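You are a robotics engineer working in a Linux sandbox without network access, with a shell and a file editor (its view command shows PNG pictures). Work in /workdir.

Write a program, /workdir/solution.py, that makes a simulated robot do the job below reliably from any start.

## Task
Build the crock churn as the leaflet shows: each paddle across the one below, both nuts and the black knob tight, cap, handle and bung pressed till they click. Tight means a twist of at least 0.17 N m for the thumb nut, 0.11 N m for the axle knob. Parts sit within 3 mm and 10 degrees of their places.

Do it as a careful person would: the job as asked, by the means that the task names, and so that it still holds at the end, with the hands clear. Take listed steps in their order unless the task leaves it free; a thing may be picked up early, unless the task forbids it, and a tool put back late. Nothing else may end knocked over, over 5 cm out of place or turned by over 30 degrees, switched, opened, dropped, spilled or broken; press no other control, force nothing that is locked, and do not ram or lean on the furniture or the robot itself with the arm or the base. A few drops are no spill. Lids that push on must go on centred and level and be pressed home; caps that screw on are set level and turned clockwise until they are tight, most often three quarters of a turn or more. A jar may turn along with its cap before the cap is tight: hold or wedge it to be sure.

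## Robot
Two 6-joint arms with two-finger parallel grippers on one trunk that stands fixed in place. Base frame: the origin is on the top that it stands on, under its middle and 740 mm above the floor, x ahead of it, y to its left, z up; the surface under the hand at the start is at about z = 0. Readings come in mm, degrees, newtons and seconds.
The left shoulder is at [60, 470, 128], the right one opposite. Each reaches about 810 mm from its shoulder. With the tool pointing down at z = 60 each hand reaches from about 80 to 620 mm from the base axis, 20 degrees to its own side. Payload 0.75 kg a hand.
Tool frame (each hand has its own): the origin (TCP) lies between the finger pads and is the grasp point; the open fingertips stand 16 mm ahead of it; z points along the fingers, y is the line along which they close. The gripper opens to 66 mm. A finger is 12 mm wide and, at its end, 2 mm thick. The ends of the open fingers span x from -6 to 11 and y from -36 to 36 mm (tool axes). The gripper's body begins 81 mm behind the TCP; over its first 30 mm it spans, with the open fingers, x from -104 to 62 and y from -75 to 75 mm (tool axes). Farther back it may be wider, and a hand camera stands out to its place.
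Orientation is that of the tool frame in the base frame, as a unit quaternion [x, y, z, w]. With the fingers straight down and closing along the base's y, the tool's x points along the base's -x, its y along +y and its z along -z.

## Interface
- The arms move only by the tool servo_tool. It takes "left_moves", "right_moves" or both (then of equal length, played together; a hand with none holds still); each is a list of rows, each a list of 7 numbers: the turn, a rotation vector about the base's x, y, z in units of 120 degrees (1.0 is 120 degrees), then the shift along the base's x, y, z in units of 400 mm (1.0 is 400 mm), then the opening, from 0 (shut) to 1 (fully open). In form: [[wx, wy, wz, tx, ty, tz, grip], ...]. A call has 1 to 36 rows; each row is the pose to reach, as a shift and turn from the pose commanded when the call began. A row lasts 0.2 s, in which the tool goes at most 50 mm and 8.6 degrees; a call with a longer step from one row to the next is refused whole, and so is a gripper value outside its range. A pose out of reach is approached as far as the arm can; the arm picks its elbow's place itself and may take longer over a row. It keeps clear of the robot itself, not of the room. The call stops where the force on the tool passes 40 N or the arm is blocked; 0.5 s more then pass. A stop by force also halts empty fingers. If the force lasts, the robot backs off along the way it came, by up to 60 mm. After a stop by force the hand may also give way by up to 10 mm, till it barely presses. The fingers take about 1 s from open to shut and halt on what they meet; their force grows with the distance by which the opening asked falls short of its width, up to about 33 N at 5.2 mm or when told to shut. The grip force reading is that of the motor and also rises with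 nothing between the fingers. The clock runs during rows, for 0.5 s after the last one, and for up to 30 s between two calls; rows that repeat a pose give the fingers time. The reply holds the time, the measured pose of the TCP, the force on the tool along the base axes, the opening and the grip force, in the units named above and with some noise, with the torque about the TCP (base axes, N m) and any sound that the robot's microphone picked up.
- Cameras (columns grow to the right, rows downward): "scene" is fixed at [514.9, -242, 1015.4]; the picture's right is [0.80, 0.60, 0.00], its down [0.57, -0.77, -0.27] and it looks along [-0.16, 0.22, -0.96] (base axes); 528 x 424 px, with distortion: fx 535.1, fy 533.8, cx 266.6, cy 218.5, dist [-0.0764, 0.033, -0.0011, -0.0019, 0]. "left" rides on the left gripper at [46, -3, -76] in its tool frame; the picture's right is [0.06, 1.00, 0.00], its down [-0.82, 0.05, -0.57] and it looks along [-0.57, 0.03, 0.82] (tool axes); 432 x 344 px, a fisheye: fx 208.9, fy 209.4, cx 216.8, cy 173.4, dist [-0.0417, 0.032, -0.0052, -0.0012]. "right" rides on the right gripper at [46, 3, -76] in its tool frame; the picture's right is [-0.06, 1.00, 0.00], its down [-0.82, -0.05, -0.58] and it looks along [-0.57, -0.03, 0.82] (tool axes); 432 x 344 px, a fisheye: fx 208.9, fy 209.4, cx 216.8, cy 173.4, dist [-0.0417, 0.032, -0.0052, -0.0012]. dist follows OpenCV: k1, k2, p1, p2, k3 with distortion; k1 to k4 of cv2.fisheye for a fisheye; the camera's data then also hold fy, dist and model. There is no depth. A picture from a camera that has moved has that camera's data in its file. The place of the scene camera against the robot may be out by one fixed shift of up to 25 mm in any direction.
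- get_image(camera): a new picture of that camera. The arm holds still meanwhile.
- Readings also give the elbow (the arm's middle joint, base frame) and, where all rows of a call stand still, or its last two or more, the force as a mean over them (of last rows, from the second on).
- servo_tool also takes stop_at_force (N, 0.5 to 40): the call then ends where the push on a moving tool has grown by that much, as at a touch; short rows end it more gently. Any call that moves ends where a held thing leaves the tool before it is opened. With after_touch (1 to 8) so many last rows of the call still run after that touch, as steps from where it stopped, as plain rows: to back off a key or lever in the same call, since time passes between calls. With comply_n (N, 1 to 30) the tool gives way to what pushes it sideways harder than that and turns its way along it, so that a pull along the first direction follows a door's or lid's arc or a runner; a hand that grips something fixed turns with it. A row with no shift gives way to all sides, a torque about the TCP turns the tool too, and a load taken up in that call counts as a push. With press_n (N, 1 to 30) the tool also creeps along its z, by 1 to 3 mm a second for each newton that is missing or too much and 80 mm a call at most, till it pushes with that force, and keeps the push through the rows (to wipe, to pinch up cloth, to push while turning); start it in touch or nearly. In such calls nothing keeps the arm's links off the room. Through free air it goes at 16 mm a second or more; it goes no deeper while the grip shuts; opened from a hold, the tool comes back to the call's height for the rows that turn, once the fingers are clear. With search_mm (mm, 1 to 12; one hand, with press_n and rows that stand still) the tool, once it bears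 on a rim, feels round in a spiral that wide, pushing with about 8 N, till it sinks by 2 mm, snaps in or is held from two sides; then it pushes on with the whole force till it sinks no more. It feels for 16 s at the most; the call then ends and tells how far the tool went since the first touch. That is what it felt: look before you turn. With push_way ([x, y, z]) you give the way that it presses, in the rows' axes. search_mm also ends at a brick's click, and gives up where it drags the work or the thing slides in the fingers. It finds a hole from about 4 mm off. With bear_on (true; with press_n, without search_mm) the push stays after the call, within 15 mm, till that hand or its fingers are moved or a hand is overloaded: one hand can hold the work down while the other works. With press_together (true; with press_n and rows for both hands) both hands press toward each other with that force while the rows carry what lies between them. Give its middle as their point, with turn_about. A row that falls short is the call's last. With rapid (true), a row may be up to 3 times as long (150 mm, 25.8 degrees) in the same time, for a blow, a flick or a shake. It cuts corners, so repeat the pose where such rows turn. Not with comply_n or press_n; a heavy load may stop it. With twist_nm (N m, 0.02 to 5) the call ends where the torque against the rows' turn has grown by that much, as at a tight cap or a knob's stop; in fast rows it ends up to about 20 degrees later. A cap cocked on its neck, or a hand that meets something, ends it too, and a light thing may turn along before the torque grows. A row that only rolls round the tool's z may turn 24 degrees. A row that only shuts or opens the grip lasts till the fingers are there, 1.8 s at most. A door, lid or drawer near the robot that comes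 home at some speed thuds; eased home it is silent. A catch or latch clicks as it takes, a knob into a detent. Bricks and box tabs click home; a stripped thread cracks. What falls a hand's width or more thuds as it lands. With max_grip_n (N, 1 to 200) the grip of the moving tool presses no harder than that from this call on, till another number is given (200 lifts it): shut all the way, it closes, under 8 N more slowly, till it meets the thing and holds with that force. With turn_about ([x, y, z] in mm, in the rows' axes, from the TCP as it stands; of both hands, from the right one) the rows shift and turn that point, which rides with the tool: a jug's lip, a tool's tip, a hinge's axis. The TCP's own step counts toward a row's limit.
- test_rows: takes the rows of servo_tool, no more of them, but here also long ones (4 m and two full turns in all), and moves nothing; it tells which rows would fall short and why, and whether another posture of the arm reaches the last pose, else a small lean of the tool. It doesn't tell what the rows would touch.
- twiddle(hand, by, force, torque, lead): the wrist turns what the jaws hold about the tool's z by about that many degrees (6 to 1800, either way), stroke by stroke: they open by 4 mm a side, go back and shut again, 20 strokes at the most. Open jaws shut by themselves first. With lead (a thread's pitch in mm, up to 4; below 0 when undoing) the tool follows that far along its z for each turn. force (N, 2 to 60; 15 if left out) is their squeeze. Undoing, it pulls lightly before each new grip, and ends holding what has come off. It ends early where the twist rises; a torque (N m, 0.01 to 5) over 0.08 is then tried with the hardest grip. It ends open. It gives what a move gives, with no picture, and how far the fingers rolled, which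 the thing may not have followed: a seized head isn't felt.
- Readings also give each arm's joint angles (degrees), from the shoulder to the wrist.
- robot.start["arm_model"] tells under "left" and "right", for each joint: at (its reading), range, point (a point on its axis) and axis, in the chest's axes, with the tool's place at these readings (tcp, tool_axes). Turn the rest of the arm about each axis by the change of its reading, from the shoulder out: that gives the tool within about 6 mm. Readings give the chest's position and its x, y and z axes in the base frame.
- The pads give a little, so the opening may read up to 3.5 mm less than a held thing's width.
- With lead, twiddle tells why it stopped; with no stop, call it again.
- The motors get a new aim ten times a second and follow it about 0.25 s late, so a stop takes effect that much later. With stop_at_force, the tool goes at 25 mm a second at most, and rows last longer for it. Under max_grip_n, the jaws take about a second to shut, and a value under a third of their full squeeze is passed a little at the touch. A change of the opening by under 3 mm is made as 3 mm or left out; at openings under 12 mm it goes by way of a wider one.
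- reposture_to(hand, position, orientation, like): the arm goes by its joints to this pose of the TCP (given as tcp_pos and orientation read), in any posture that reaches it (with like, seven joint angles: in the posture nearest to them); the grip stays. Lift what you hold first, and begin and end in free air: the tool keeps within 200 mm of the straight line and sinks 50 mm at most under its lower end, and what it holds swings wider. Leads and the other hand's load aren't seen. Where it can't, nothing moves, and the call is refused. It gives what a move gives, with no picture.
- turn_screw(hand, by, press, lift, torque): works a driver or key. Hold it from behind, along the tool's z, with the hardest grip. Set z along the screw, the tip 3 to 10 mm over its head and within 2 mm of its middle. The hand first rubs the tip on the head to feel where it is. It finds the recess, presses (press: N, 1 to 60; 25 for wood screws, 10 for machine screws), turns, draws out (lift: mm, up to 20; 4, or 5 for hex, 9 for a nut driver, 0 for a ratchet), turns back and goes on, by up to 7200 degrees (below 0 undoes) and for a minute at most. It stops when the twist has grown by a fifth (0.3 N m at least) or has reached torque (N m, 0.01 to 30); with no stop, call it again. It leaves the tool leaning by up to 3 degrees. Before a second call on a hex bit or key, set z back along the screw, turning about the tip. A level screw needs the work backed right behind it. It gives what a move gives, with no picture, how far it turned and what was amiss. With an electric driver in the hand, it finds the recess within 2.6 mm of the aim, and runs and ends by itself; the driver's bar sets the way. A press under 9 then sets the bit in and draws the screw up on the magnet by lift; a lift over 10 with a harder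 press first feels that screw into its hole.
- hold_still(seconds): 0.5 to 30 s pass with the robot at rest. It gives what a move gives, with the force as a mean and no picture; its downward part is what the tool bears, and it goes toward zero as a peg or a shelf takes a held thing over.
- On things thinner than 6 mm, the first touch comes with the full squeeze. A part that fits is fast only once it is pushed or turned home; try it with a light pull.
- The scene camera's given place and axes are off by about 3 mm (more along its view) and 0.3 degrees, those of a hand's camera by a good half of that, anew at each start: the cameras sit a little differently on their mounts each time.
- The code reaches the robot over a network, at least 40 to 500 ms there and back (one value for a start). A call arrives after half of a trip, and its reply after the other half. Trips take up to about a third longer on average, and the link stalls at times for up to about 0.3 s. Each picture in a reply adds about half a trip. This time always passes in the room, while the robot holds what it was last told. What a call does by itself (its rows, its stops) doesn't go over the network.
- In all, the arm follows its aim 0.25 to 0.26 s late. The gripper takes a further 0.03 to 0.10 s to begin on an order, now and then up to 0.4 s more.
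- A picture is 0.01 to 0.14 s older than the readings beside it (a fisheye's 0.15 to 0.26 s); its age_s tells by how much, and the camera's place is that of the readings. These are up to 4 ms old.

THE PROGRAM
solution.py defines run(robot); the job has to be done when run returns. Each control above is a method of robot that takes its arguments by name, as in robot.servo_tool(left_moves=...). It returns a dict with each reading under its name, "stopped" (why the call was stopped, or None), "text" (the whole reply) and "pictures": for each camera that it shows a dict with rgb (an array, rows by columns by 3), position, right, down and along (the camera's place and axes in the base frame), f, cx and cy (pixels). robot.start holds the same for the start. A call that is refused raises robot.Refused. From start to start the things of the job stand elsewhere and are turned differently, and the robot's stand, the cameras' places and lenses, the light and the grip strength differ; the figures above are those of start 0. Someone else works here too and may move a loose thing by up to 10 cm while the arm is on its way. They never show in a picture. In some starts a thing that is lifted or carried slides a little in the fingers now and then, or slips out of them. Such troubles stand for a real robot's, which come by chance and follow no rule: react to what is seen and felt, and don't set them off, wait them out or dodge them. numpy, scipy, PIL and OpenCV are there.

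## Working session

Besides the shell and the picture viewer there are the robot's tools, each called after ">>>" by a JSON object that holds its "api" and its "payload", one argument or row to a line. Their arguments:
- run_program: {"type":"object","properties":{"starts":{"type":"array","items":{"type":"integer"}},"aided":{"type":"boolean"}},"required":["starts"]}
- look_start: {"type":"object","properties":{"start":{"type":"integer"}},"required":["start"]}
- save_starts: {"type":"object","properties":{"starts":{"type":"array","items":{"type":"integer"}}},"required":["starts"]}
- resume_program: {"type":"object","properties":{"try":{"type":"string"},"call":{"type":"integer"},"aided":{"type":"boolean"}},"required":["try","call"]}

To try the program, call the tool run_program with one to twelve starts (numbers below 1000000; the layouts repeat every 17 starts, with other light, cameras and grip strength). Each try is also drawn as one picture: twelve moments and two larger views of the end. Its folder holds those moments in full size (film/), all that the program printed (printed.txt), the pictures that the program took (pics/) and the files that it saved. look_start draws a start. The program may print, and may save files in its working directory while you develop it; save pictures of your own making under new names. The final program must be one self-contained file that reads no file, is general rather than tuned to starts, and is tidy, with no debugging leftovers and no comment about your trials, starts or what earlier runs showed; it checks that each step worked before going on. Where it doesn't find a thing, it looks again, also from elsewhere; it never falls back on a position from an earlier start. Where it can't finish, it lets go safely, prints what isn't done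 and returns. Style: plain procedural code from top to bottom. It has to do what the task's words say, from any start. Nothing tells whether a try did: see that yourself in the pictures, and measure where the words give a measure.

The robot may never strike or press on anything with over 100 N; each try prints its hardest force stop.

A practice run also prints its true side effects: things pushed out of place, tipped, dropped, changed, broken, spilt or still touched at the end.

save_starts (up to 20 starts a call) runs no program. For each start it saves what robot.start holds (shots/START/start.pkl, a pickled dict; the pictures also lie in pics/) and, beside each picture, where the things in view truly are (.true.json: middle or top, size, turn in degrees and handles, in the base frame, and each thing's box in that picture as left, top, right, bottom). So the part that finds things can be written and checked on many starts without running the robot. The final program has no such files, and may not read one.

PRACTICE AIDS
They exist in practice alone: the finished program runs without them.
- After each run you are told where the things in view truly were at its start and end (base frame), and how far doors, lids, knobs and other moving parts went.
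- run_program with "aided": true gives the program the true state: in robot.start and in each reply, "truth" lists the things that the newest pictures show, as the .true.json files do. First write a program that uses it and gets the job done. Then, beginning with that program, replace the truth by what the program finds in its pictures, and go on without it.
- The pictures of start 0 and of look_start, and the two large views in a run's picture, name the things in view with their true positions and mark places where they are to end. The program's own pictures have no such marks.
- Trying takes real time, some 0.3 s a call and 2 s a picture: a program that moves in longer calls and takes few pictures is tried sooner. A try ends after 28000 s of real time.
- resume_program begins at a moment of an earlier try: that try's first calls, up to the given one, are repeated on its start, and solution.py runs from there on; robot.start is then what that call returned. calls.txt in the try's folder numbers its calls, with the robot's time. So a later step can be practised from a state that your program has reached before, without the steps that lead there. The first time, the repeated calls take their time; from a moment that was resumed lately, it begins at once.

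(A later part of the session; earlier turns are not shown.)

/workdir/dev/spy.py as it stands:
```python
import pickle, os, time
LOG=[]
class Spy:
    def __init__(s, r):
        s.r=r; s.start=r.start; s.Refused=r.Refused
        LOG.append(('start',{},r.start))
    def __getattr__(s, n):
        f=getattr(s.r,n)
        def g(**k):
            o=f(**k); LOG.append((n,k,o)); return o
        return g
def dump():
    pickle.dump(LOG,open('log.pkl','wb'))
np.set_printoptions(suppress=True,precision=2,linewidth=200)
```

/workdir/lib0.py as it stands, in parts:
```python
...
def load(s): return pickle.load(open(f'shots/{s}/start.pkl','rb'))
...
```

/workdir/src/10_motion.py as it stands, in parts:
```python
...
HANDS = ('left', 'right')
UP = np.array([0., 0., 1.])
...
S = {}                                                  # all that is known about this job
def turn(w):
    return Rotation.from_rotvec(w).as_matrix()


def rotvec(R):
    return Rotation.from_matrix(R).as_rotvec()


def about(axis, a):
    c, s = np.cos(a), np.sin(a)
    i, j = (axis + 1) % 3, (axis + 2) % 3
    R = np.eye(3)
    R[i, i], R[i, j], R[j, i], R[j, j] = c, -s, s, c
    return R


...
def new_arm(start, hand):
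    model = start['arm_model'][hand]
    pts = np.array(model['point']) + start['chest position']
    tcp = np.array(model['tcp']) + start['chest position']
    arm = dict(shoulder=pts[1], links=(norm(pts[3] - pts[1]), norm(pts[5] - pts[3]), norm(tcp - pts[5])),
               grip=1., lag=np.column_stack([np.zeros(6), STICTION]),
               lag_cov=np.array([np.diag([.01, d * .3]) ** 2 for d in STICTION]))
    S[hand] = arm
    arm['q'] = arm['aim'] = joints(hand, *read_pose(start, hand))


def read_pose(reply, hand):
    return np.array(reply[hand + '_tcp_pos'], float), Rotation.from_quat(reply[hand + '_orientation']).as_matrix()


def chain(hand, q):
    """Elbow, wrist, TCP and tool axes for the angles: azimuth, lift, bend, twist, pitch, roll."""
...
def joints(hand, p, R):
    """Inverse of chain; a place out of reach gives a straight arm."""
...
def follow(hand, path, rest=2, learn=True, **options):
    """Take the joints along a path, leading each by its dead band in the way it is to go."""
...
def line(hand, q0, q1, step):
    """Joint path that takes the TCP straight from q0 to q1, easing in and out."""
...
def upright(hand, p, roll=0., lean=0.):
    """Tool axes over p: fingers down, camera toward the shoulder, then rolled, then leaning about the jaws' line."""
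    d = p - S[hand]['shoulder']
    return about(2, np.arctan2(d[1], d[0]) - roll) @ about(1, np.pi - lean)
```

>>> {"api": "run_program", "payload": {
  "starts": [14],
  "aided": true
}}

```text
start 14: the program ran to its end; ended at 87 s after 62 calls; force stops 0; side effects: crock churn leaflet is still touched; picture: runs/006_start14/film.png
truly, at the start (base frame, mm): churn crock middle [322.0, -60.0, 62.0], turned 135.0 degrees; dasher shaft middle [184.0, 7.0, 64.0], turned 135.0 degrees; churn paddle middle [598.0, -216.0, 17.0], turned 135.0 degrees; churn paddle middle [509.0, -127.0, 17.0], turned 135.0 degrees; churn paddle middle [641.0, -172.0, 17.0], turned 135.0 degrees; churn paddle middle [553.0, -83.0, 17.0], turned 135.0 degrees; gear plate middle [470.0, -251.0, 42.0], turned 135.0 degrees; brass pinion middle [269.0, 92.0, 16.0], turned 135.0 degrees; crank wheel middle [110.0, 110.0, 21.0], turned 135.0 degrees; thumb nut middle [318.0, 141.0, 16.0], turned 135.0 degrees; thumb nut middle [274.0, 185.0, 16.0], turned 135.0 degrees; shaft cap middle [225.0, 136.0, 17.0], turned 135.0 degrees; axle knob middle [230.0, 230.0, 16.0], turned 135.0 degrees; crank handle middle [187.0, 272.0, 35.0], turned 135.0 degrees; cork bung middle [159.0, 202.0, 21.0], turned 135.0 degrees; crock churn leaflet middle [163.0, -219.0, 133.0], turned 135.0 degrees
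truly, at the end (base frame, mm): churn crock middle [322.0, -60.0, 62.0], turned 135.0 degrees; dasher shaft middle [184.0, 7.0, 64.0], turned 135.0 degrees; churn paddle middle [598.0, -216.0, 17.0], turned 135.0 degrees; churn paddle middle [509.0, -127.0, 17.0], turned 135.0 degrees; churn paddle middle [641.0, -172.0, 17.0], turned 135.0 degrees; churn paddle middle [553.0, -83.0, 17.0], turned 135.0 degrees; gear plate middle [470.0, -251.0, 42.0], turned 135.0 degrees; brass pinion middle [269.0, 92.0, 16.0], turned 135.0 degrees; crank wheel middle [110.0, 110.0, 21.0], turned 135.0 degrees; thumb nut middle [318.0, 141.0, 16.0], turned 135.0 degrees; thumb nut middle [274.0, 185.0, 16.0], turned 135.0 degrees; shaft cap middle [225.0, 136.0, 17.0], turned 135.0 degrees; axle knob middle [230.0, 230.0, 16.0], turned 135.0 degrees; crank handle middle [187.0, 272.0, 35.0], turned 135.0 degrees; cork bung middle [159.0, 202.0, 21.0], turned 135.0 degrees; crock churn board middle [350.0, -32.0, 13.0], turned 135.0 degrees
4 3.71] [-0.33  0.61  0.  ] None F [-0.1, 1.0, -4.6] band [0.19 0.77 0.33 0.09 0.13 0.38]
go [-1.51  0.81  0.01] [-0.02 -0.16 -0.16] None F [-0.1, -0.1, -5.4] band [0.22 0.78 0.3  0.1  0.12 0.38]
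go [-0.   -1.34 -1.69] [ 0.07 -0.09  0.  ] None F [5.7, 11.8, 1.9] band [0.2  0.78 0.38 0.1  0.12 0.38]
down
go [ 0.59 -0.77 -1.59] [ 0.14 -0.18  0.  ] None F [5.6, 11.8, 1.7] band [0.19 0.77 0.37 0.1  0.11 0.37]
go [ 1.15 -0.22  1.01] [-0.14  0.18 -0.16] None F [2.9, 4.2, 3.6] band [0.21 0.78 0.35 0.09 0.11 0.37]
go [ 0.79 -0.79 -1.79] [-0.07  0.09  0.25] None F [1.0, 0.8, 4.0] band [0.22 0.79 0.37 0.1  0.13 0.35]
go [ 0.33 -0.16  0.11] [ 0.18  0.14 -0.16] None F [1.3, 0.9, 3.6] band [0.22 0.79 0.37 0.1  0.13 0.34]
0 0.0 22.7
0.2 13.0 0.1
0.4 25.9 0.0
0.7 46.0 0.0
1 66.0 0.1
go [ 1.45 -1.73  1.23] [-0.05  0.05 -0.05] None F [-12.0, -7.9, -4.9] band [0.21 0.8  0.41 0.1  0.12 0.35]
35 120 40.3822185971333
go [2.51 3.93 1.41] [-0.36  0.24 -0.39] None F [-14.5, -8.0, -0.7] band [0.22 0.8  0.43 0.11 0.11 0.37]
[27.4, 40.4, 0.0, 56.6, 0.2, 48.3, -0.4] [273.0, -359.9, 317.9]
[]
35 80 42.10285496990007
go [ 0.26  1.06 -0.06] [-0.09  0.18 -0.36] None F [1.6, 1.8, 4.3] band [0.22 0.8  0.48 0.11 0.12 0.38]
[27.2, 42.2, 0.0, 60.5, 0.1, 42.4, -0.4] [279.3, -358.0, 310.0]
[]
35 50 43.98559158328392
go [1.01 0.98 0.15] [-0.3  -0.16 -0.09] None F [2.3, 1.9, 3.9] band [0.22 0.81 0.4  0.13 0.1  0.39]
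[27.1, 43.9, 0.0, 63.7, 0.3, 37.3, -0.3] [282.9, -355.9, 303.0]
[]
30 50 46.946674450261
go [ 1.26 -1.26  0.2 ] [ 0.33 -0.1   0.35] None F [-16.2, -7.8, -1.4] band [0.22 0.82 0.53 0.11 0.27 0.37]
[27.1, 46.8, 0.0, 56.3, -0.5, 46.8, 0.7] [291.0, -351.9, 290.2]
[]
27 50 49.204686626113094
go [-3.39 -0.56 -5.57] [ 0.26 -0.68  0.02] None F [-21.9, -11.0, 0.9] band [0.22 0.84 0.55 0.24 0.3  0.46]
[27.1, 48.5, 0.0, 50.8, -0.2, 53.0, 0.1] [295.0, -350.0, 282.1]
[]
24 50 51.97258846635688
go [-5.63  4.35 -9.1 ] [-0.39 -1.27 -0.29] stopped in row 3 (right hand): the arm was blocked (upper arm on something outside); the commanded pose is now the measured one F [13.8, 6.8, 0.2] band [0.22 0.84 0.55 0.24 0.3  0.46]
[27.4, 51.0, 0.0, 44.6, 0.4, 59.3, -0.3] [300.1, -344.9, 270.0]
[]
22 50 54.23455377001428
go [ -8.16   5.34 -16.22] [-0.06 -2.11 -0.31] stopped in row 3 (right hand): the arm was blocked (upper arm on something outside); the commanded pose is now the measured one F [11.1, 5.7, 2.6] band [0.22 0.84 0.55 0.24 0.3  0.46]
[27.6, 52.1, 0.0, 40.8, -0.2, 63.1, 0.2] [302.0, -342.7, 264.9]
[]
```

```bash
cd /workdir; cat $(ls -d runs/* | tail -1)/printed.txt | cut -c1-170
```

```text
/workdir/runs/006_start14 ['.link', 'solution.py', 'printed.txt', 'pics'] True 0.385186056
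go [ 2.33 -1.48 -3.8 ] [1.51 0.29 0.09] None F [3.8, -6.0, 2.5] band [0.4  0.68 0.53 0.25 0.28 0.37]
far
go [-0.84  2.56  4.51] [-1.76  0.42  0.03] None F [-6.9, -9.6, -2.8] band [0.38 0.6  0.47 0.27 0.27 0.39]
go [ 0.89 -1.86  2.91] [-0.06  0.41  0.03] None F [10.4, 13.3, 3.0] band [0.38 0.76 0.45 0.21 0.27 0.47]
go [ 0.08 -0.06 -0.89] [-0.01 -0.16  0.03] None F [0.3, -0.7, -4.3] band [0.38 0.73 0.46 0.19 0.27 0.47]
down
go [-0.13  0.32 -0.49] [ 0.17  0.15 -0.13] None F [2.3, 1.8, 3.3] band [0.38 0.72 0.49 0.14 0.27 0.47]
go [ 2.28 -2.15 -0.09] [-0.16  0.01  0.51] None F [1.6, 2.5, 5.1] band [0.2  0.74 0.46 0.12 0.27 0.47]
go [ 0.39 -0.39 -0.09] [0.   0.   0.19] None F [1.1, 0.6, 5.2] band [0.21 0.75 0.46 0.12 0.27 0.47]
go [ 0.38 -0.49 -0.79] [ 0.01  0.16 -0.3 ] None F [0.8, 1.2, 3.6] band [0.22 0.74 0.47 0.12 0.28 0.41]
far
go [-1.95 -0.47 -1.06] [-0.09 -0.07 -0.06] None F [-0.2, -0.4, -5.0] band [0.21 0.81 0.34 0.11 0.13 0.42]
go [-1.59  0.36 -1.16] [ 0.36 -0.3   0.26] None F [7.8, 8.9, 3.1] band [0.16 0.81 0.4  0.09 0.08 0.42]
go [ 0.23  1.47 -0.06] [-0.16  0.02 -0.22] None F [7.3, 12.3, 3.7] band [0.18 0.81 0.38 0.09 0.07 0.39]
down
go [2.17 0.08 2.04] [-0.14  0.18 -0.22] None F [1.2, 3.3, 3.8] band [0.17 0.87 0.31 0.1  0.07 0.39]
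go [ 0.9  -0.78 -0.86] [-0.04  0.25  0.26] None F [1.6, 1.4, 4.5] band [0.19 0.86 0.33 0.1  0.12 0.37]
go [ 0.26 -0.55 -2.66] [ 0.18 -0.44 -0.22] None F [8.9, 9.4, 1.6] band [0.2  0.78 0.32 0.1  0.1  0.32]
go [ 0.39 -0.8   1.94] [0.18 0.14 0.1 ] None F [1.5, 1.4, 3.3] band [0.2  0.77 0.31 0.1  0.09 0.3 ]
far
go [1.26 1.17 4.16] [ 0.64 -0.66 -0.14] None F [-6.8, -12.7, -5.8] band [0.17 0.79 0.48 0.16 0.23 0.28]
go [-0.22  1.16 -1.34] [ 0.06 -0.22  0.22] None F [-8.6, -11.4, -6.1] band [0.21 0.79 0.46 0.17 0.22 0.37]
go [-1.01  0.94 -1.14] [-0.28 -0.31 -0.14] None F [8.8, 14.2, 5.0] band [0.21 0.79 0.52 0.17 0.17 0.36]
down
go [-0.49 -1.17 -1.04] [-0.05 -0.25 -0.14] None F [-0.5, 0.8, 3.5] band [0.2  0.82 0.5  0.15 0.15 0.36]
go [ 0.36 -0.67 -0.84] [-0.08 -0.14  0.22] None F [2.4, 0.9, 3.8] band [0.22 0.83 0.48 0.14 0.14 0.33]
go [ 0.4  -0.68 -0.34] [-0.06  0.22  0.22] None F [1.5, 0.7, 4.2] band [0.23 0.84 0.48 0.14 0.15 0.35]
go [ 0.41 -0.9   1.26] [-0.06  0.22 -0.25] None F [1.3, 2.5, 3.6] band [0.24 0.84 0.47 0.17 0.15 0.31]
far
go [-0.96 -0.14  0.31] [-0.41  0.83  0.35] None F [-9.2, -14.4, -6.8] band [0.24 0.79 0.31 0.18 0.07 0.33]
go [ 0.25 -0.12 -1.59] [-0.07 -0.73 -0.32] None F [11.4, 15.9, 4.2] band [0.25 0.58 0.15 0.19 0.07 0.32]
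go [ 1.58 -0.57 -1.59] [-0.07 -0.32 -0.32] None F [-0.8, -3.8, 1.3] band [0.25 0.71 0.31 0.19 0.16 0.45]
down
go [-0.24 -0.47  0.51] [0.1  0.06 0.1 ] None F [2.2, 4.1, 3.9] band [0.25 0.7  0.32 0.19 0.17 0.43]
go [-0.14 -0.41  0.01] [-0.32  0.07 -0.32] None F [9.8, 15.9, 3.5] band [0.2  0.73 0.34 0.1  0.18 0.35]
go [-0.04 -1.44 -1.09] [-0.   -0.41  0.1 ] None F [9.4, 14.0, 3.2] band [0.23 0.69 0.33 0.11 0.16 0.36]
go [1.15 1.86 0.51] [0.19 0.13 0.1 ] None F [1.6, 0.8, 2.7] band [0.2  0.74 0.3  0.09 0.15 0.36]
far
go [0.12 2.34 3.71] [-0.33  0.61  0.  ] None F [-0.1, 1.0, -4.6] band [0.19 0.77 0.33 0.09 0.13 0.38]
go [-1.51  0.81  0.01] [-0.02 -0.16 -0.16] None F [-0.1, -0.1, -5.4] band [0.22 0.78 0.3  0.1  0.12 0.38]
go [-0.   -1.34 -1.69] [ 0.07 -0.09  0.  ] None F [5.7, 11.8, 1.9] band [0.2  0.78 0.38 0.1  0.12 0.38]
down
go [ 0.59 -0.77 -1.59] [ 0.14 -0.18  0.  ] None F [5.6, 11.8, 1.7] band [0.19 0.77 0.37 0.1  0.11 0.37]
go [ 1.15 -0.22  1.01] [-0.14  0.18 -0.16] None F [2.9, 4.2, 3.6] band [0.21 0.78 0.35 0.09 0.11 0.37]
go [ 0.79 -0.79 -1.79] [-0.07  0.09  0.25] None F [1.0, 0.8, 4.0] band [0.22 0.79 0.37 0.1  0.13 0.35]
go [ 0.33 -0.16  0.11] [ 0.18  0.14 -0.16] None F [1.3, 0.9, 3.6] band [0.22 0.79 0.37 0.1  0.13 0.34]
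0 0.0 22.7
0.2 13.0 0.1
0.4 25.9 0.0
0.7 46.0 0.0
1 66.0 0.1
go [ 1.45 -1.73  1.23] [-0.05  0.05 -0.05] None F [-12.0, -7.9, -4.9] band [0.21 0.8  0.41 0.1  0.12 0.35]
35 120 40.3822185971333
go [2.51 3.93 1.41] [-0.36  0.24 -0.39] None F [-14.5, -8.0, -0.7] band [0.22 0.8  0.43 0.11 0.11 0.37]
[27.4, 40.4, 0.0, 56.6, 0.2, 48.3, -0.4] [273.0, -359.9, 317.9]
[]
35 80 42.10285496990007
go [ 0.26  1.06 -0.06] [-0.09  0.18 -0.36] None F [1.6, 1.8, 4.3] band [0.22 0.8  0.48 0.11 0.12 0.38]
[27.2, 42.2, 0.0, 60.5, 0.1, 42.4, -0.4] [279.3, -358.0, 310.0]
[]
35 50 43.98559158328392
go [1.01 0.98 0.15] [-0.3  -0.16 -0.09] None F [2.3, 1.9, 3.9] band [0.22 0.81 0.4  0.13 0.1  0.39]
[27.1, 43.9, 0.0, 63.7, 0.3, 37.3, -0.3] [282.9, -355.9, 303.0]
[]
30 50 46.946674450261
go [ 1.26 -1.26  0.2 ] [ 0.33 -0.1   0.35] None F [-16.2, -7.8, -1.4] band [0.22 0.82 0.53 0.11 0.27 0.37]
[27.1, 46.8, 0.0, 56.3, -0.5, 46.8, 0.7] [291.0, -351.9, 290.2]
[]
27 50 49.204686626113094
go [-3.39 -0.56 -5.57] [ 0.26 -0.68  0.02] None F [-21.9, -11.0, 0.9] band [0.22 0.84 0.55 0.24 0.3  0.46]
[27.1, 48.5, 0.0, 50.8, -0.2, 53.0, 0.1] [295.0, -350.0, 282.1]
[]
24 50 51.97258846635688
go [-5.63  4.35 -9.1 ] [-0.39 -1.27 -0.29] stopped in row 3 (right hand): the arm was blocked (upper arm on something outside); the commanded pose is now the measured one
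[27.4, 51.0, 0.0, 44.6, 0.4, 59.3, -0.3] [300.1, -344.9, 270.0]
[]
22 50 54.23455377001428
go [ -8.16   5.34 -16.22] [-0.06 -2.11 -0.31] stopped in row 3 (right hand): the arm was blocked (upper arm on something outside); the commanded pose is now the measured 
[27.6, 52.1, 0.0, 40.8, -0.2, 63.1, 0.2] [302.0, -342.7, 264.9]
[]
```

```bash
cd /workdir; cat > /tmp/t.py <<'E'
exec(open('src/10_motion.py').read()); exec(open('dev/spy.py').read())
import sys
L=pickle.load(open(f'runs/{sys.argv[1]}/log.pkl','rb'))
for h in HANDS: new_arm(L[0][2],h)
h='right'; pc,Rc=read_pose(L[0][2],h)
def fromj(o):
    a=np.array(o[h+'_joint angles'])[[0,1,3,4,5,6]]; s=1 if h=='left' else -1
    return np.radians([-s*a[0],78.69-a[1],a[2]-11.31,-s*a[3],a[4],-s*a[5]])
def fine(o):
    q=fromj(o); p=np.array(o[h+'_tcp_pos'])
    for i in range(3):
        R=chain(h,q)[3]; q[:3]=joints(h,p,R)[:3]
    return q
print(S[h]['links'],S[h]['shoulder'],np.degrees(fromj(L[0][2])-joints(h,pc,Rc)))
i=0; q0=fine(L[0][2]); qc0=joints(h,pc,Rc)
for n,k,o in L[1:]:
    if 'right_tcp_pos' not in o: continue
    if n=='servo_tool' and h+'_moves' in k:
        r=np.array(k[h+'_moves'][-1]); pc=pc+r[3:6]*400; Rc=turn(np.radians(r[:3]*120))@Rc
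    i+=1; q=fine(o); qc=joints(h,pc,Rc)
    f=lambda v:' '.join('%5.2f'%x for x in np.degrees(v))
    if eval(sys.argv[2]): print('%3d'%i,'cmd',f(qc-qc0),'| mov',f(q-q0),'| lag',f(qc-q),'|',f((q-fromj(o))[:3]))
    q0,qc0=q,qc
E
python3 /tmp/t.py 005_start1 '5<i<26 or 45<i<66'; python3 /tmp/t.py 006_start14 '1<i<30'
```

```text
(305.906178427308, 300.04817946456535, 199.73797836165255) [  60.1 -470.1  128.1] [ 0.   -0.08 -0.09  0.02  0.06  0.05]
  6 cmd -0.00  0.48  0.78  0.00 -0.30 -0.00 | mov  0.01 -0.03 -0.05  0.00 -0.10  0.00 | lag  0.58  0.35  0.34 -0.70 -0.62  0.11 | -0.03  0.11  0.11
  7 cmd -0.00  0.48  0.77  0.00 -0.29 -0.00 | mov  0.02 -0.03  0.66  0.00 -0.30  0.00 | lag  0.56  0.86  0.44 -0.70 -0.61  0.11 | -0.01  0.08  0.07
  8 cmd -0.00  0.47  0.76  0.00 -0.28 -0.00 | mov -0.01  0.14  0.95  0.00 -0.30  0.00 | lag  0.57  1.19  0.24 -0.70 -0.59  0.11 | -0.02  0.11  0.12
  9 cmd -0.00  0.47  0.75  0.00 -0.28 -0.00 | mov  0.02  0.26  0.35  0.00 -0.10  0.00 | lag  0.54  1.40  0.64 -0.70 -0.77  0.11 |  0.00  0.08  0.17
 10 cmd -0.00  0.46  0.73  0.00 -0.27 -0.00 | mov -0.00  0.52  0.93  0.00 -0.40  0.00 | lag  0.55  1.34  0.45 -0.70 -0.64  0.11 | -0.00  0.09  0.20
 11 cmd -0.00  0.46  0.73  0.00 -0.27 -0.00 | mov -0.01  0.40  0.50  0.00 -0.10  0.00 | lag  0.56  1.40  0.68 -0.70 -0.81  0.11 | -0.02  0.10  0.09
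 12 cmd -0.00  0.45  0.72  0.00 -0.26 -0.00 | mov  0.01  0.33  0.50  0.00 -0.20  0.00 | lag  0.55  1.52  0.89 -0.70 -0.87  0.11 | -0.01  0.12  0.09
 13 cmd -0.00  0.45  0.71  0.00 -0.26 -0.00 | mov  0.01  0.45  0.74  0.00 -0.30  0.00 | lag  0.54  1.52  0.86 -0.70 -0.83  0.11 |  0.00  0.07  0.13
 14 cmd -0.00  0.45  0.70  0.00 -0.25 -0.00 | mov  0.02  0.49  0.77  0.00 -0.30  0.00 | lag  0.52  1.48  0.79 -0.70 -0.78  0.11 |  0.02  0.06  0.11
 15 cmd -0.00  0.44  0.69  0.00 -0.25 -0.00 | mov  0.01  0.56  0.84  0.00 -0.30  0.00 | lag  0.51  1.37  0.64 -0.70 -0.73  0.11 |  0.03  0.02  0.04
 16 cmd  0.00 -0.44 -0.69 -0.00  0.25  0.00 | mov  0.00  0.02  0.04  0.00  0.10  0.00 | lag  0.51  0.90 -0.09 -0.70 -0.58  0.11 |  0.04  0.04  0.08
 17 cmd  0.00 -0.45 -0.70 -0.00  0.25  0.00 | mov -0.01  0.07 -0.33  0.00  0.10  0.00 | lag  0.52  0.38 -0.46 -0.70 -0.43  0.11 |  0.03  0.11  0.16
 18 cmd  0.00 -0.45 -0.71 -0.00  0.26  0.00 | mov  0.02 -0.02 -1.07  0.00  0.50  0.00 | lag  0.50 -0.05 -0.10 -0.70 -0.67  0.11 |  0.04  0.09  0.08
 19 cmd  0.00 -0.45 -0.72 -0.00  0.26  0.00 | mov  0.03 -0.47 -0.54  0.00  0.10  0.00 | lag  0.47 -0.03 -0.27 -0.70 -0.51  0.11 |  0.07  0.02  0.05
 20 cmd  0.00 -0.46 -0.73 -0.00  0.27  0.00 | mov -0.02 -0.38 -0.87  0.00  0.50  0.00 | lag  0.50 -0.10 -0.13 -0.70 -0.74  0.11 | -0.05  0.03 -0.03
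 21 cmd  0.00 -0.46 -0.73 -0.00  0.27  0.00 | mov  0.01 -0.38 -0.46  0.00  0.20  0.00 | lag  0.48 -0.19 -0.40 -0.70 -0.67  0.11 | -0.04  0.06  0.01
 22 cmd  0.00 -0.47 -0.75 -0.00  0.28  0.00 | mov  0.01 -0.35 -0.65  0.00  0.20  0.00 | lag  0.47 -0.30 -0.49 -0.70 -0.59  0.11 | -0.03  0.11  0.16
 23 cmd  0.00 -0.47 -0.76 -0.00  0.28  0.00 | mov  0.00 -0.71 -1.08  0.00  0.40  0.00 | lag  0.47 -0.06 -0.16 -0.70 -0.71  0.11 | -0.02  0.10  0.18
 24 cmd  0.00 -0.48 -0.77 -0.00  0.29  0.00 | mov -0.00 -0.39 -0.44  0.00  0.00  0.00 | lag  0.47 -0.14 -0.49 -0.70 -0.42  0.11 | -0.03  0.10  0.13
 25 cmd  0.00 -0.48 -0.78 -0.00  0.30  0.00 | mov  0.01 -0.66 -1.13  0.00  0.40  0.00 | lag  0.46  0.04 -0.13 -0.70 -0.52  0.11 | -0.01  0.14  0.10
 46 cmd  0.24 -0.00 -0.00 -0.00  0.00  0.24 | mov  0.00  0.03  0.04  0.00  0.00  0.00 | lag  0.63  1.50  0.58 -0.70 -0.62  0.45 |  0.06  0.08  0.09
 47 cmd  0.24 -0.00 -0.00 -0.00  0.00  0.24 | mov  0.10  0.12  0.03  0.00  0.00  0.00 | lag  0.76  1.37  0.55 -0.70 -0.62  0.69 |  0.06  0.10  0.12
 48 cmd  0.24 -0.00 -0.01 -0.00  0.00  0.24 | mov  0.39  0.01  0.02  0.00  0.00  0.20 | lag  0.61  1.35  0.52 -0.70 -0.62  0.72 |  0.04  0.12  0.04
 49 cmd  0.24 -0.01 -0.01 -0.00  0.00  0.24 | mov  0.22  0.07  0.15  0.00  0.00  0.20 | lag  0.63  1.28  0.36 -0.71 -0.61  0.76 |  0.06  0.08  0.09
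 50 cmd  0.24 -0.01 -0.01 -0.00  0.01  0.24 | mov  0.31  0.02  0.03  0.00  0.00  0.30 | lag  0.56  1.25  0.31 -0.71 -0.61  0.69 | -0.03  0.10  0.12
 51 cmd  0.24 -0.01 -0.02 -0.00  0.01  0.24 | mov  0.26  0.03  0.00  0.00  0.00  0.30 | lag  0.53  1.22  0.29 -0.71 -0.60  0.63 |  0.03  0.13  0.12
 52 cmd  0.24 -0.01 -0.02 -0.00  0.01  0.24 | mov  0.16 -0.01 -0.04  0.00  0.10  0.20 | lag  0.61  1.22  0.31 -0.71 -0.69  0.66 | -0.01  0.02  0.09
 53 cmd  0.24 -0.01 -0.02 -0.00  0.01  0.24 | mov  0.19 -0.01 -0.04  0.00  0.00  0.20 | lag  0.66  1.21  0.32 -0.71 -0.68  0.70 | -0.03  0.01  0.05
 54 cmd  0.24 -0.02 -0.03 -0.00  0.01  0.24 | mov  0.31  0.08  0.13  0.00  0.00  0.30 | lag  0.58  1.12  0.17 -0.71 -0.67  0.63 | -0.02  0.08  0.18
 55 cmd  0.24 -0.02 -0.03 -0.00  0.01  0.24 | mov  0.17  0.02 -0.05  0.00  0.00  0.20 | lag  0.65  1.08  0.19 -0.71 -0.66  0.67 | -0.05  0.10  0.13
 56 cmd -0.24  0.02  0.03  0.00 -0.01 -0.24 | mov  0.02 -0.04 -0.08  0.00  0.00  0.00 | lag  0.40  1.14  0.30 -0.71 -0.67  0.43 | -0.03  0.06  0.04
 57 cmd -0.24  0.02  0.03  0.00 -0.01 -0.24 | mov  0.00  0.03  0.03  0.00 -0.10  0.00 | lag  0.16  1.13  0.30 -0.71 -0.58  0.20 | -0.03  0.09  0.07
 58 cmd -0.24  0.01  0.02  0.00 -0.01 -0.24 | mov  0.00  0.00  0.00  0.00  0.00  0.00 | lag -0.08  1.14  0.32 -0.71 -0.59 -0.04 | -0.03  0.09  0.07
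 59 cmd -0.24  0.01  0.02  0.00 -0.01 -0.24 | mov -0.14  0.05  0.06  0.00  0.00 -0.20 | lag -0.17  1.11  0.28 -0.71 -0.60 -0.07 |  0.03  0.04  0.13
 60 cmd -0.24  0.01  0.02  0.00 -0.01 -0.24 | mov -0.27 -0.01  0.02  0.00  0.00 -0.30 | lag -0.13  1.13  0.28 -0.71 -0.61 -0.01 |  0.06  0.03  0.05
 61 cmd -0.24  0.01  0.01  0.00 -0.01 -0.24 | mov -0.17  0.01  0.02  0.00  0.00 -0.20 | lag -0.20  1.13  0.28 -0.71 -0.61 -0.04 | -0.01  0.04  0.07
 62 cmd -0.24  0.01  0.01  0.00 -0.00 -0.24 | mov -0.28  0.07  0.13  0.00 -0.10 -0.30 | lag -0.16  1.06  0.16 -0.70 -0.52  0.02 |  0.01  0.11  0.10
 63 cmd -0.24  0.00  0.01  0.00 -0.00 -0.24 | mov -0.10 -0.04 -0.04  0.00  0.00 -0.10 | lag -0.30  1.10  0.20 -0.70 -0.52 -0.11 |  0.02  0.07  0.06
 64 cmd -0.24  0.00  0.00  0.00 -0.00 -0.24 | mov -0.32  0.05  0.11  0.00  0.00 -0.30 | lag -0.22  1.06  0.09 -0.70 -0.52 -0.05 | -0.00  0.02  0.07
 65 cmd -0.24  0.00  0.00  0.00 -0.00 -0.24 | mov -0.37  0.07  0.11  0.00  0.00 -0.30 | lag -0.08  0.99 -0.02 -0.70 -0.52  0.01 |  0.03  0.08  0.09
(305.95146673941605, 299.92657434778937, 199.7427846005958) [  60.1 -470.   128. ] [-0.02 -0.02 -0.05  0.02  0.07  0.07]
  2 cmd  5.66 -16.04 -10.71  0.50 -6.54 -78.33 | mov  5.05 -16.28 -10.84  1.60 -5.20 -78.30 | lag  0.64  0.21  0.08 -1.11 -1.21 -0.10 |  0.04  0.07  0.16
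  3 cmd  0.25  2.06  1.43 -1.88 -0.83  0.96 | mov  0.10  0.57  0.59 -1.60 -0.90  0.10 | lag  0.78  1.70  0.92 -1.39 -1.14  0.76 |  0.04  0.04  0.05
  4 cmd  0.11  0.32 -0.94  0.54  0.00  0.15 | mov  0.15  0.45 -0.00  0.20 -0.10  0.10 | lag  0.73  1.56 -0.02 -1.05 -1.04  0.82 | -0.01  0.09  0.05
  5 cmd -0.00 -2.03  3.92 -0.41 -3.53 -0.00 | mov  0.16 -0.76  2.69 -0.30 -3.10  0.10 | lag  0.57  0.29  1.22 -1.16 -1.47  0.72 |  0.05  0.04  0.03
  6 cmd -0.82 -0.20  1.65  0.43 -1.88  0.00 | mov -0.55  0.06  2.08  0.40 -2.10  0.00 | lag  0.30  0.03  0.78 -1.13 -1.25  0.72 |  0.01  0.09  0.11
  7 cmd  0.81 -0.24  0.40 -0.32 -0.67  0.00 | mov  0.36 -0.32  0.25 -0.10 -0.60  0.00 | lag  0.75  0.12  0.93 -1.35 -1.33  0.72 | -0.04  0.07  0.06
  8 cmd  0.03 -0.22  1.57  0.00 -1.79 -0.91 | mov  0.03 -0.18  1.49 -0.10 -1.70 -0.40 | lag  0.75  0.08  1.01 -1.25 -1.41  0.21 | -0.01  0.09  0.05
  9 cmd -2.32  3.29 -8.36  0.24  9.73 10.17 | mov -1.90  1.23 -8.46  0.20  9.70  9.50 | lag  0.33  2.15  1.12 -1.21 -1.39  0.87 | -0.01  0.12  0.09
 10 cmd  0.45  0.39  1.49 -0.31 -0.68 -0.00 | mov  0.21  0.45  0.71 -0.30 -0.60  0.40 | lag  0.57  2.09  1.89 -1.22 -1.47  0.47 | -0.00  0.07  0.09
 11 cmd -0.47  0.00  0.17  0.32  0.29 -0.78 | mov -0.07  0.23  0.58  0.30  0.00 -0.50 | lag  0.16  1.85  1.48 -1.20 -1.18  0.20 |  0.03  0.11  0.17
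 12 cmd -0.18 -1.74  3.55 -0.23 -3.90  0.00 | mov -0.32 -0.02  4.20 -0.10 -4.00 -0.30 | lag  0.30  0.13  0.83 -1.33 -1.09  0.50 |  0.01  0.09  0.07
 13 cmd  0.43 -0.20  1.44 -0.04 -1.75  0.77 | mov  0.02 -0.29  0.89 -0.10 -1.20  0.50 | lag  0.71  0.22  1.38 -1.27 -1.64  0.76 |  0.03  0.10  0.06
 14 cmd  0.09  1.84  1.02  0.00 -1.04 -0.84 | mov  0.07  0.52  1.24  0.00 -1.40 -0.50 | lag  0.73  1.54  1.15 -1.27 -1.28  0.43 |  0.00  0.11  0.11
 15 cmd  0.03 -1.97  1.59 -0.00 -1.73  0.81 | mov  0.05 -0.57  1.89 -0.20 -2.00  0.40 | lag  0.71  0.14  0.85 -1.07 -1.00  0.84 |  0.05  0.05  0.10
 16 cmd  2.46 -1.69 -12.69  0.16 10.53 46.16 | mov  2.96 -1.22 -10.72 -0.50  9.20 46.40 | lag  0.21 -0.33 -1.13 -0.42  0.33  0.60 |  0.01  0.03  0.08
 17 cmd -0.83 -0.41 -1.39  0.79  1.22 -0.88 | mov -0.37 -0.56 -1.96  0.70  1.50  0.10 | lag -0.24 -0.18 -0.56 -0.33  0.05 -0.38 |  0.04  0.07  0.02
 18 cmd -0.13  1.62  1.12  0.09 -0.52 -0.28 | mov -0.15  0.07  0.16  0.20 -0.30 -0.60 | lag -0.22  1.36  0.40 -0.44 -0.17 -0.07 | -0.01  0.14  0.17
 19 cmd -0.03 -1.54  4.07 -0.36 -3.73  0.00 | mov -0.18  0.34  4.40 -0.10 -4.00 -0.20 | lag -0.07 -0.52  0.07 -0.70  0.10  0.13 |  0.00  0.08  0.08
 20 cmd  0.43 -0.14  1.81  0.34 -1.79  0.69 | mov  0.05 -0.09  1.81  0.00 -1.60  0.50 | lag  0.32 -0.57  0.07 -0.36 -0.09  0.32 |  0.05 -0.00  0.09
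 21 cmd  0.09 -0.16  0.59 -0.00 -0.67 -0.74 | mov -0.03 -0.15  0.62  0.20 -0.60  0.00 | lag  0.43 -0.58  0.04 -0.56 -0.16 -0.42 |  0.02  0.14  0.20
 22 cmd  0.05 -0.10  1.77 -0.29 -1.94 -0.06 | mov  0.02 -0.14  2.00 -0.10 -2.10 -0.50 | lag  0.46 -0.54 -0.19 -0.75  0.00  0.02 |  0.04  0.11  0.10
 23 cmd  2.31 -4.74 -17.15 -0.08 11.68 -35.46 | mov  2.24 -5.86 -18.17  0.20 13.00 -35.00 | lag  0.53  0.57  0.83 -1.04 -1.32 -0.44 | -0.02  0.05  0.13
 24 cmd  0.11  2.65  2.42 -0.27 -1.60 -0.26 | mov  0.02  1.72  2.55 -0.10 -2.30 -0.60 | lag  0.62  1.50  0.70 -1.21 -0.62 -0.10 | -0.00  0.08  0.09
 25 cmd  0.05 -1.74 -0.93 -0.10  0.61  0.85 | mov  0.01 -0.03 -0.06 -0.20  0.40  0.00 | lag  0.66 -0.21 -0.18 -1.11 -0.41  0.75 |  0.00  0.04  0.03
 26 cmd -0.02  0.32  5.16 -0.03 -4.38  0.21 | mov  0.01 -0.01  4.23 -0.10 -4.00  0.30 | lag  0.63  0.12  0.75 -1.04 -0.79  0.65 |  0.01  0.04 -0.04
 27 cmd -0.53  1.64  2.26  0.43 -2.05 -0.93 | mov -0.19  0.21  2.17  0.40 -1.90 -0.60 | lag  0.29  1.54  0.84 -1.01 -0.94  0.32 |  0.02  0.05  0.13
 28 cmd  0.57  0.05  0.82 -0.43 -0.85  1.04 | mov -0.00  0.31  1.07 -0.20 -1.20  0.50 | lag  0.86  1.29  0.59 -1.24 -0.58  0.86 |  0.02  0.05  0.10
 29 cmd  0.10 -1.53  1.78 -0.03 -1.74 -0.00 | mov  0.47  0.03  2.27 -0.30 -1.80  0.40 | lag  0.49 -0.27  0.10 -0.97 -0.52  0.46 | -0.01  0.09  0.17
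```

```bash
cd /workdir; python3 - <<'E'
s=open('src/10_motion.py').read()
s=s.replace("""    arm['q'] = arm['aim'] = joints(hand, *read_pose(start, hand))
""","""    p, R = read_pose(start, hand)
    arm['q'] = joints(hand, p, R)
    arm['aim'] = joints(hand, p, turn(np.cross(R[:, 2], -UP)) @ R)
""")
open('src/10_motion.py','w').write(s)
E
cat > dev/e5.py <<'E'
def go(h,p,R,step=45,**k):
    q=joints(h,p,R)
    if q[2]<.3: print('skip',h,p); return False
    r=follow(h,line(h,S[h]['q'],q,step),**k)
    p0,R0=read_pose(r,h)
    print('go',h,p,(p0-p)@R,np.degrees(rotvec(R0@R.T))@R,r['stopped'],'lag',np.degrees(S[h]['lag'][:,0]),'j2 %.0f'%(78.7-np.degrees(q[1])))
    return True
def run(robot):
    robot=Spy(robot); S['robot']=robot
    for h in HANDS: new_arm(robot.start,h)
    cr=[t for t in robot.start['truth'] if t['name']=='churn crock'][0]
    c=np.array(cr['centre'])*[1,1,0]; Rb=about(2,np.radians(cr['yaw']))
    B=lambda x,y,z: c+Rb@np.array([x,y,z])
    b,o=('right','left') if cr['yaw']>90 else ('left','right')
    def look(h,x,y,z,roll=0,lean=0):
        p=B(x,y,z)
        if go(h,p,upright(h,p,np.radians(roll),np.radians(lean)),rest=3): robot.get_image(camera=h)
    def park(h):
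        p=B(*((330,-60,260) if h=='left' else (-330,-30,260)))
        go(h,p,upright(h,p,0,.2))
    park('left'); park('right'); robot.get_image(camera='scene')
    for v in [(0,0,230,0,0),(0,0,150,0,0),(0,0,150,80,0),(0,0,150,160,0),(0,0,150,0,0),(0,0,150,-80,0),(0,0,150,-160,0),(0,0,150,0,0),(0,30,150,0,20),(0,-20,170,0,-10),(50,20,140,-30,0),(-50,20,140,30,0)]: look(b,*v)
    look(b,0,0,230); park(b)
    s=1 if o=='left' else -1
    for v in [(60*s,0,220,0,10),(40*s,0,150,0,10),(70*s,0,150,70,0),(70*s,0,150,-70,0),(110*s,0,160,0,25)]: look(o,*v)
    look(o,100*s,0,220,0,10); park(o)
    for v in [(-240,-60,200,0,10),(-240,30,170,0,0),(-240,30,100,0,0),(-240,20,100,70,0),(-240,20,100,-70,0),(-240,-60,90,0,20),(-180,-85,60,0,15),(-240,-60,200,0,10)]: look('right',*v)
    park('right')
    for v in [(240,-60,200,0,10),(270,30,120,0,0),(270,30,70,0,0),(270,10,70,-70,0),(230,-100,110,0,10),(145,-70,60,0,10),(207,-70,60,0,10),(207,-140,60,0,25),(270,-140,65,0,25),(300,-70,70,0,10),(300,-100,110,0,10),(330,-140,100,0,25),(200,0,170,0,0),(145,50,160,0,0),(145,50,160,70,0),(145,50,160,-70,0)]: look('left',*v)
    if b=='right':
        for v in [(215,10,150,0,0),(205,15,110,0,35),(215,10,150,0,0)]: look('left',*v)
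    dump()
E
cat src/10_motion.py dev/spy.py dev/e5.py > solution.py
```

```text
(no output)
```

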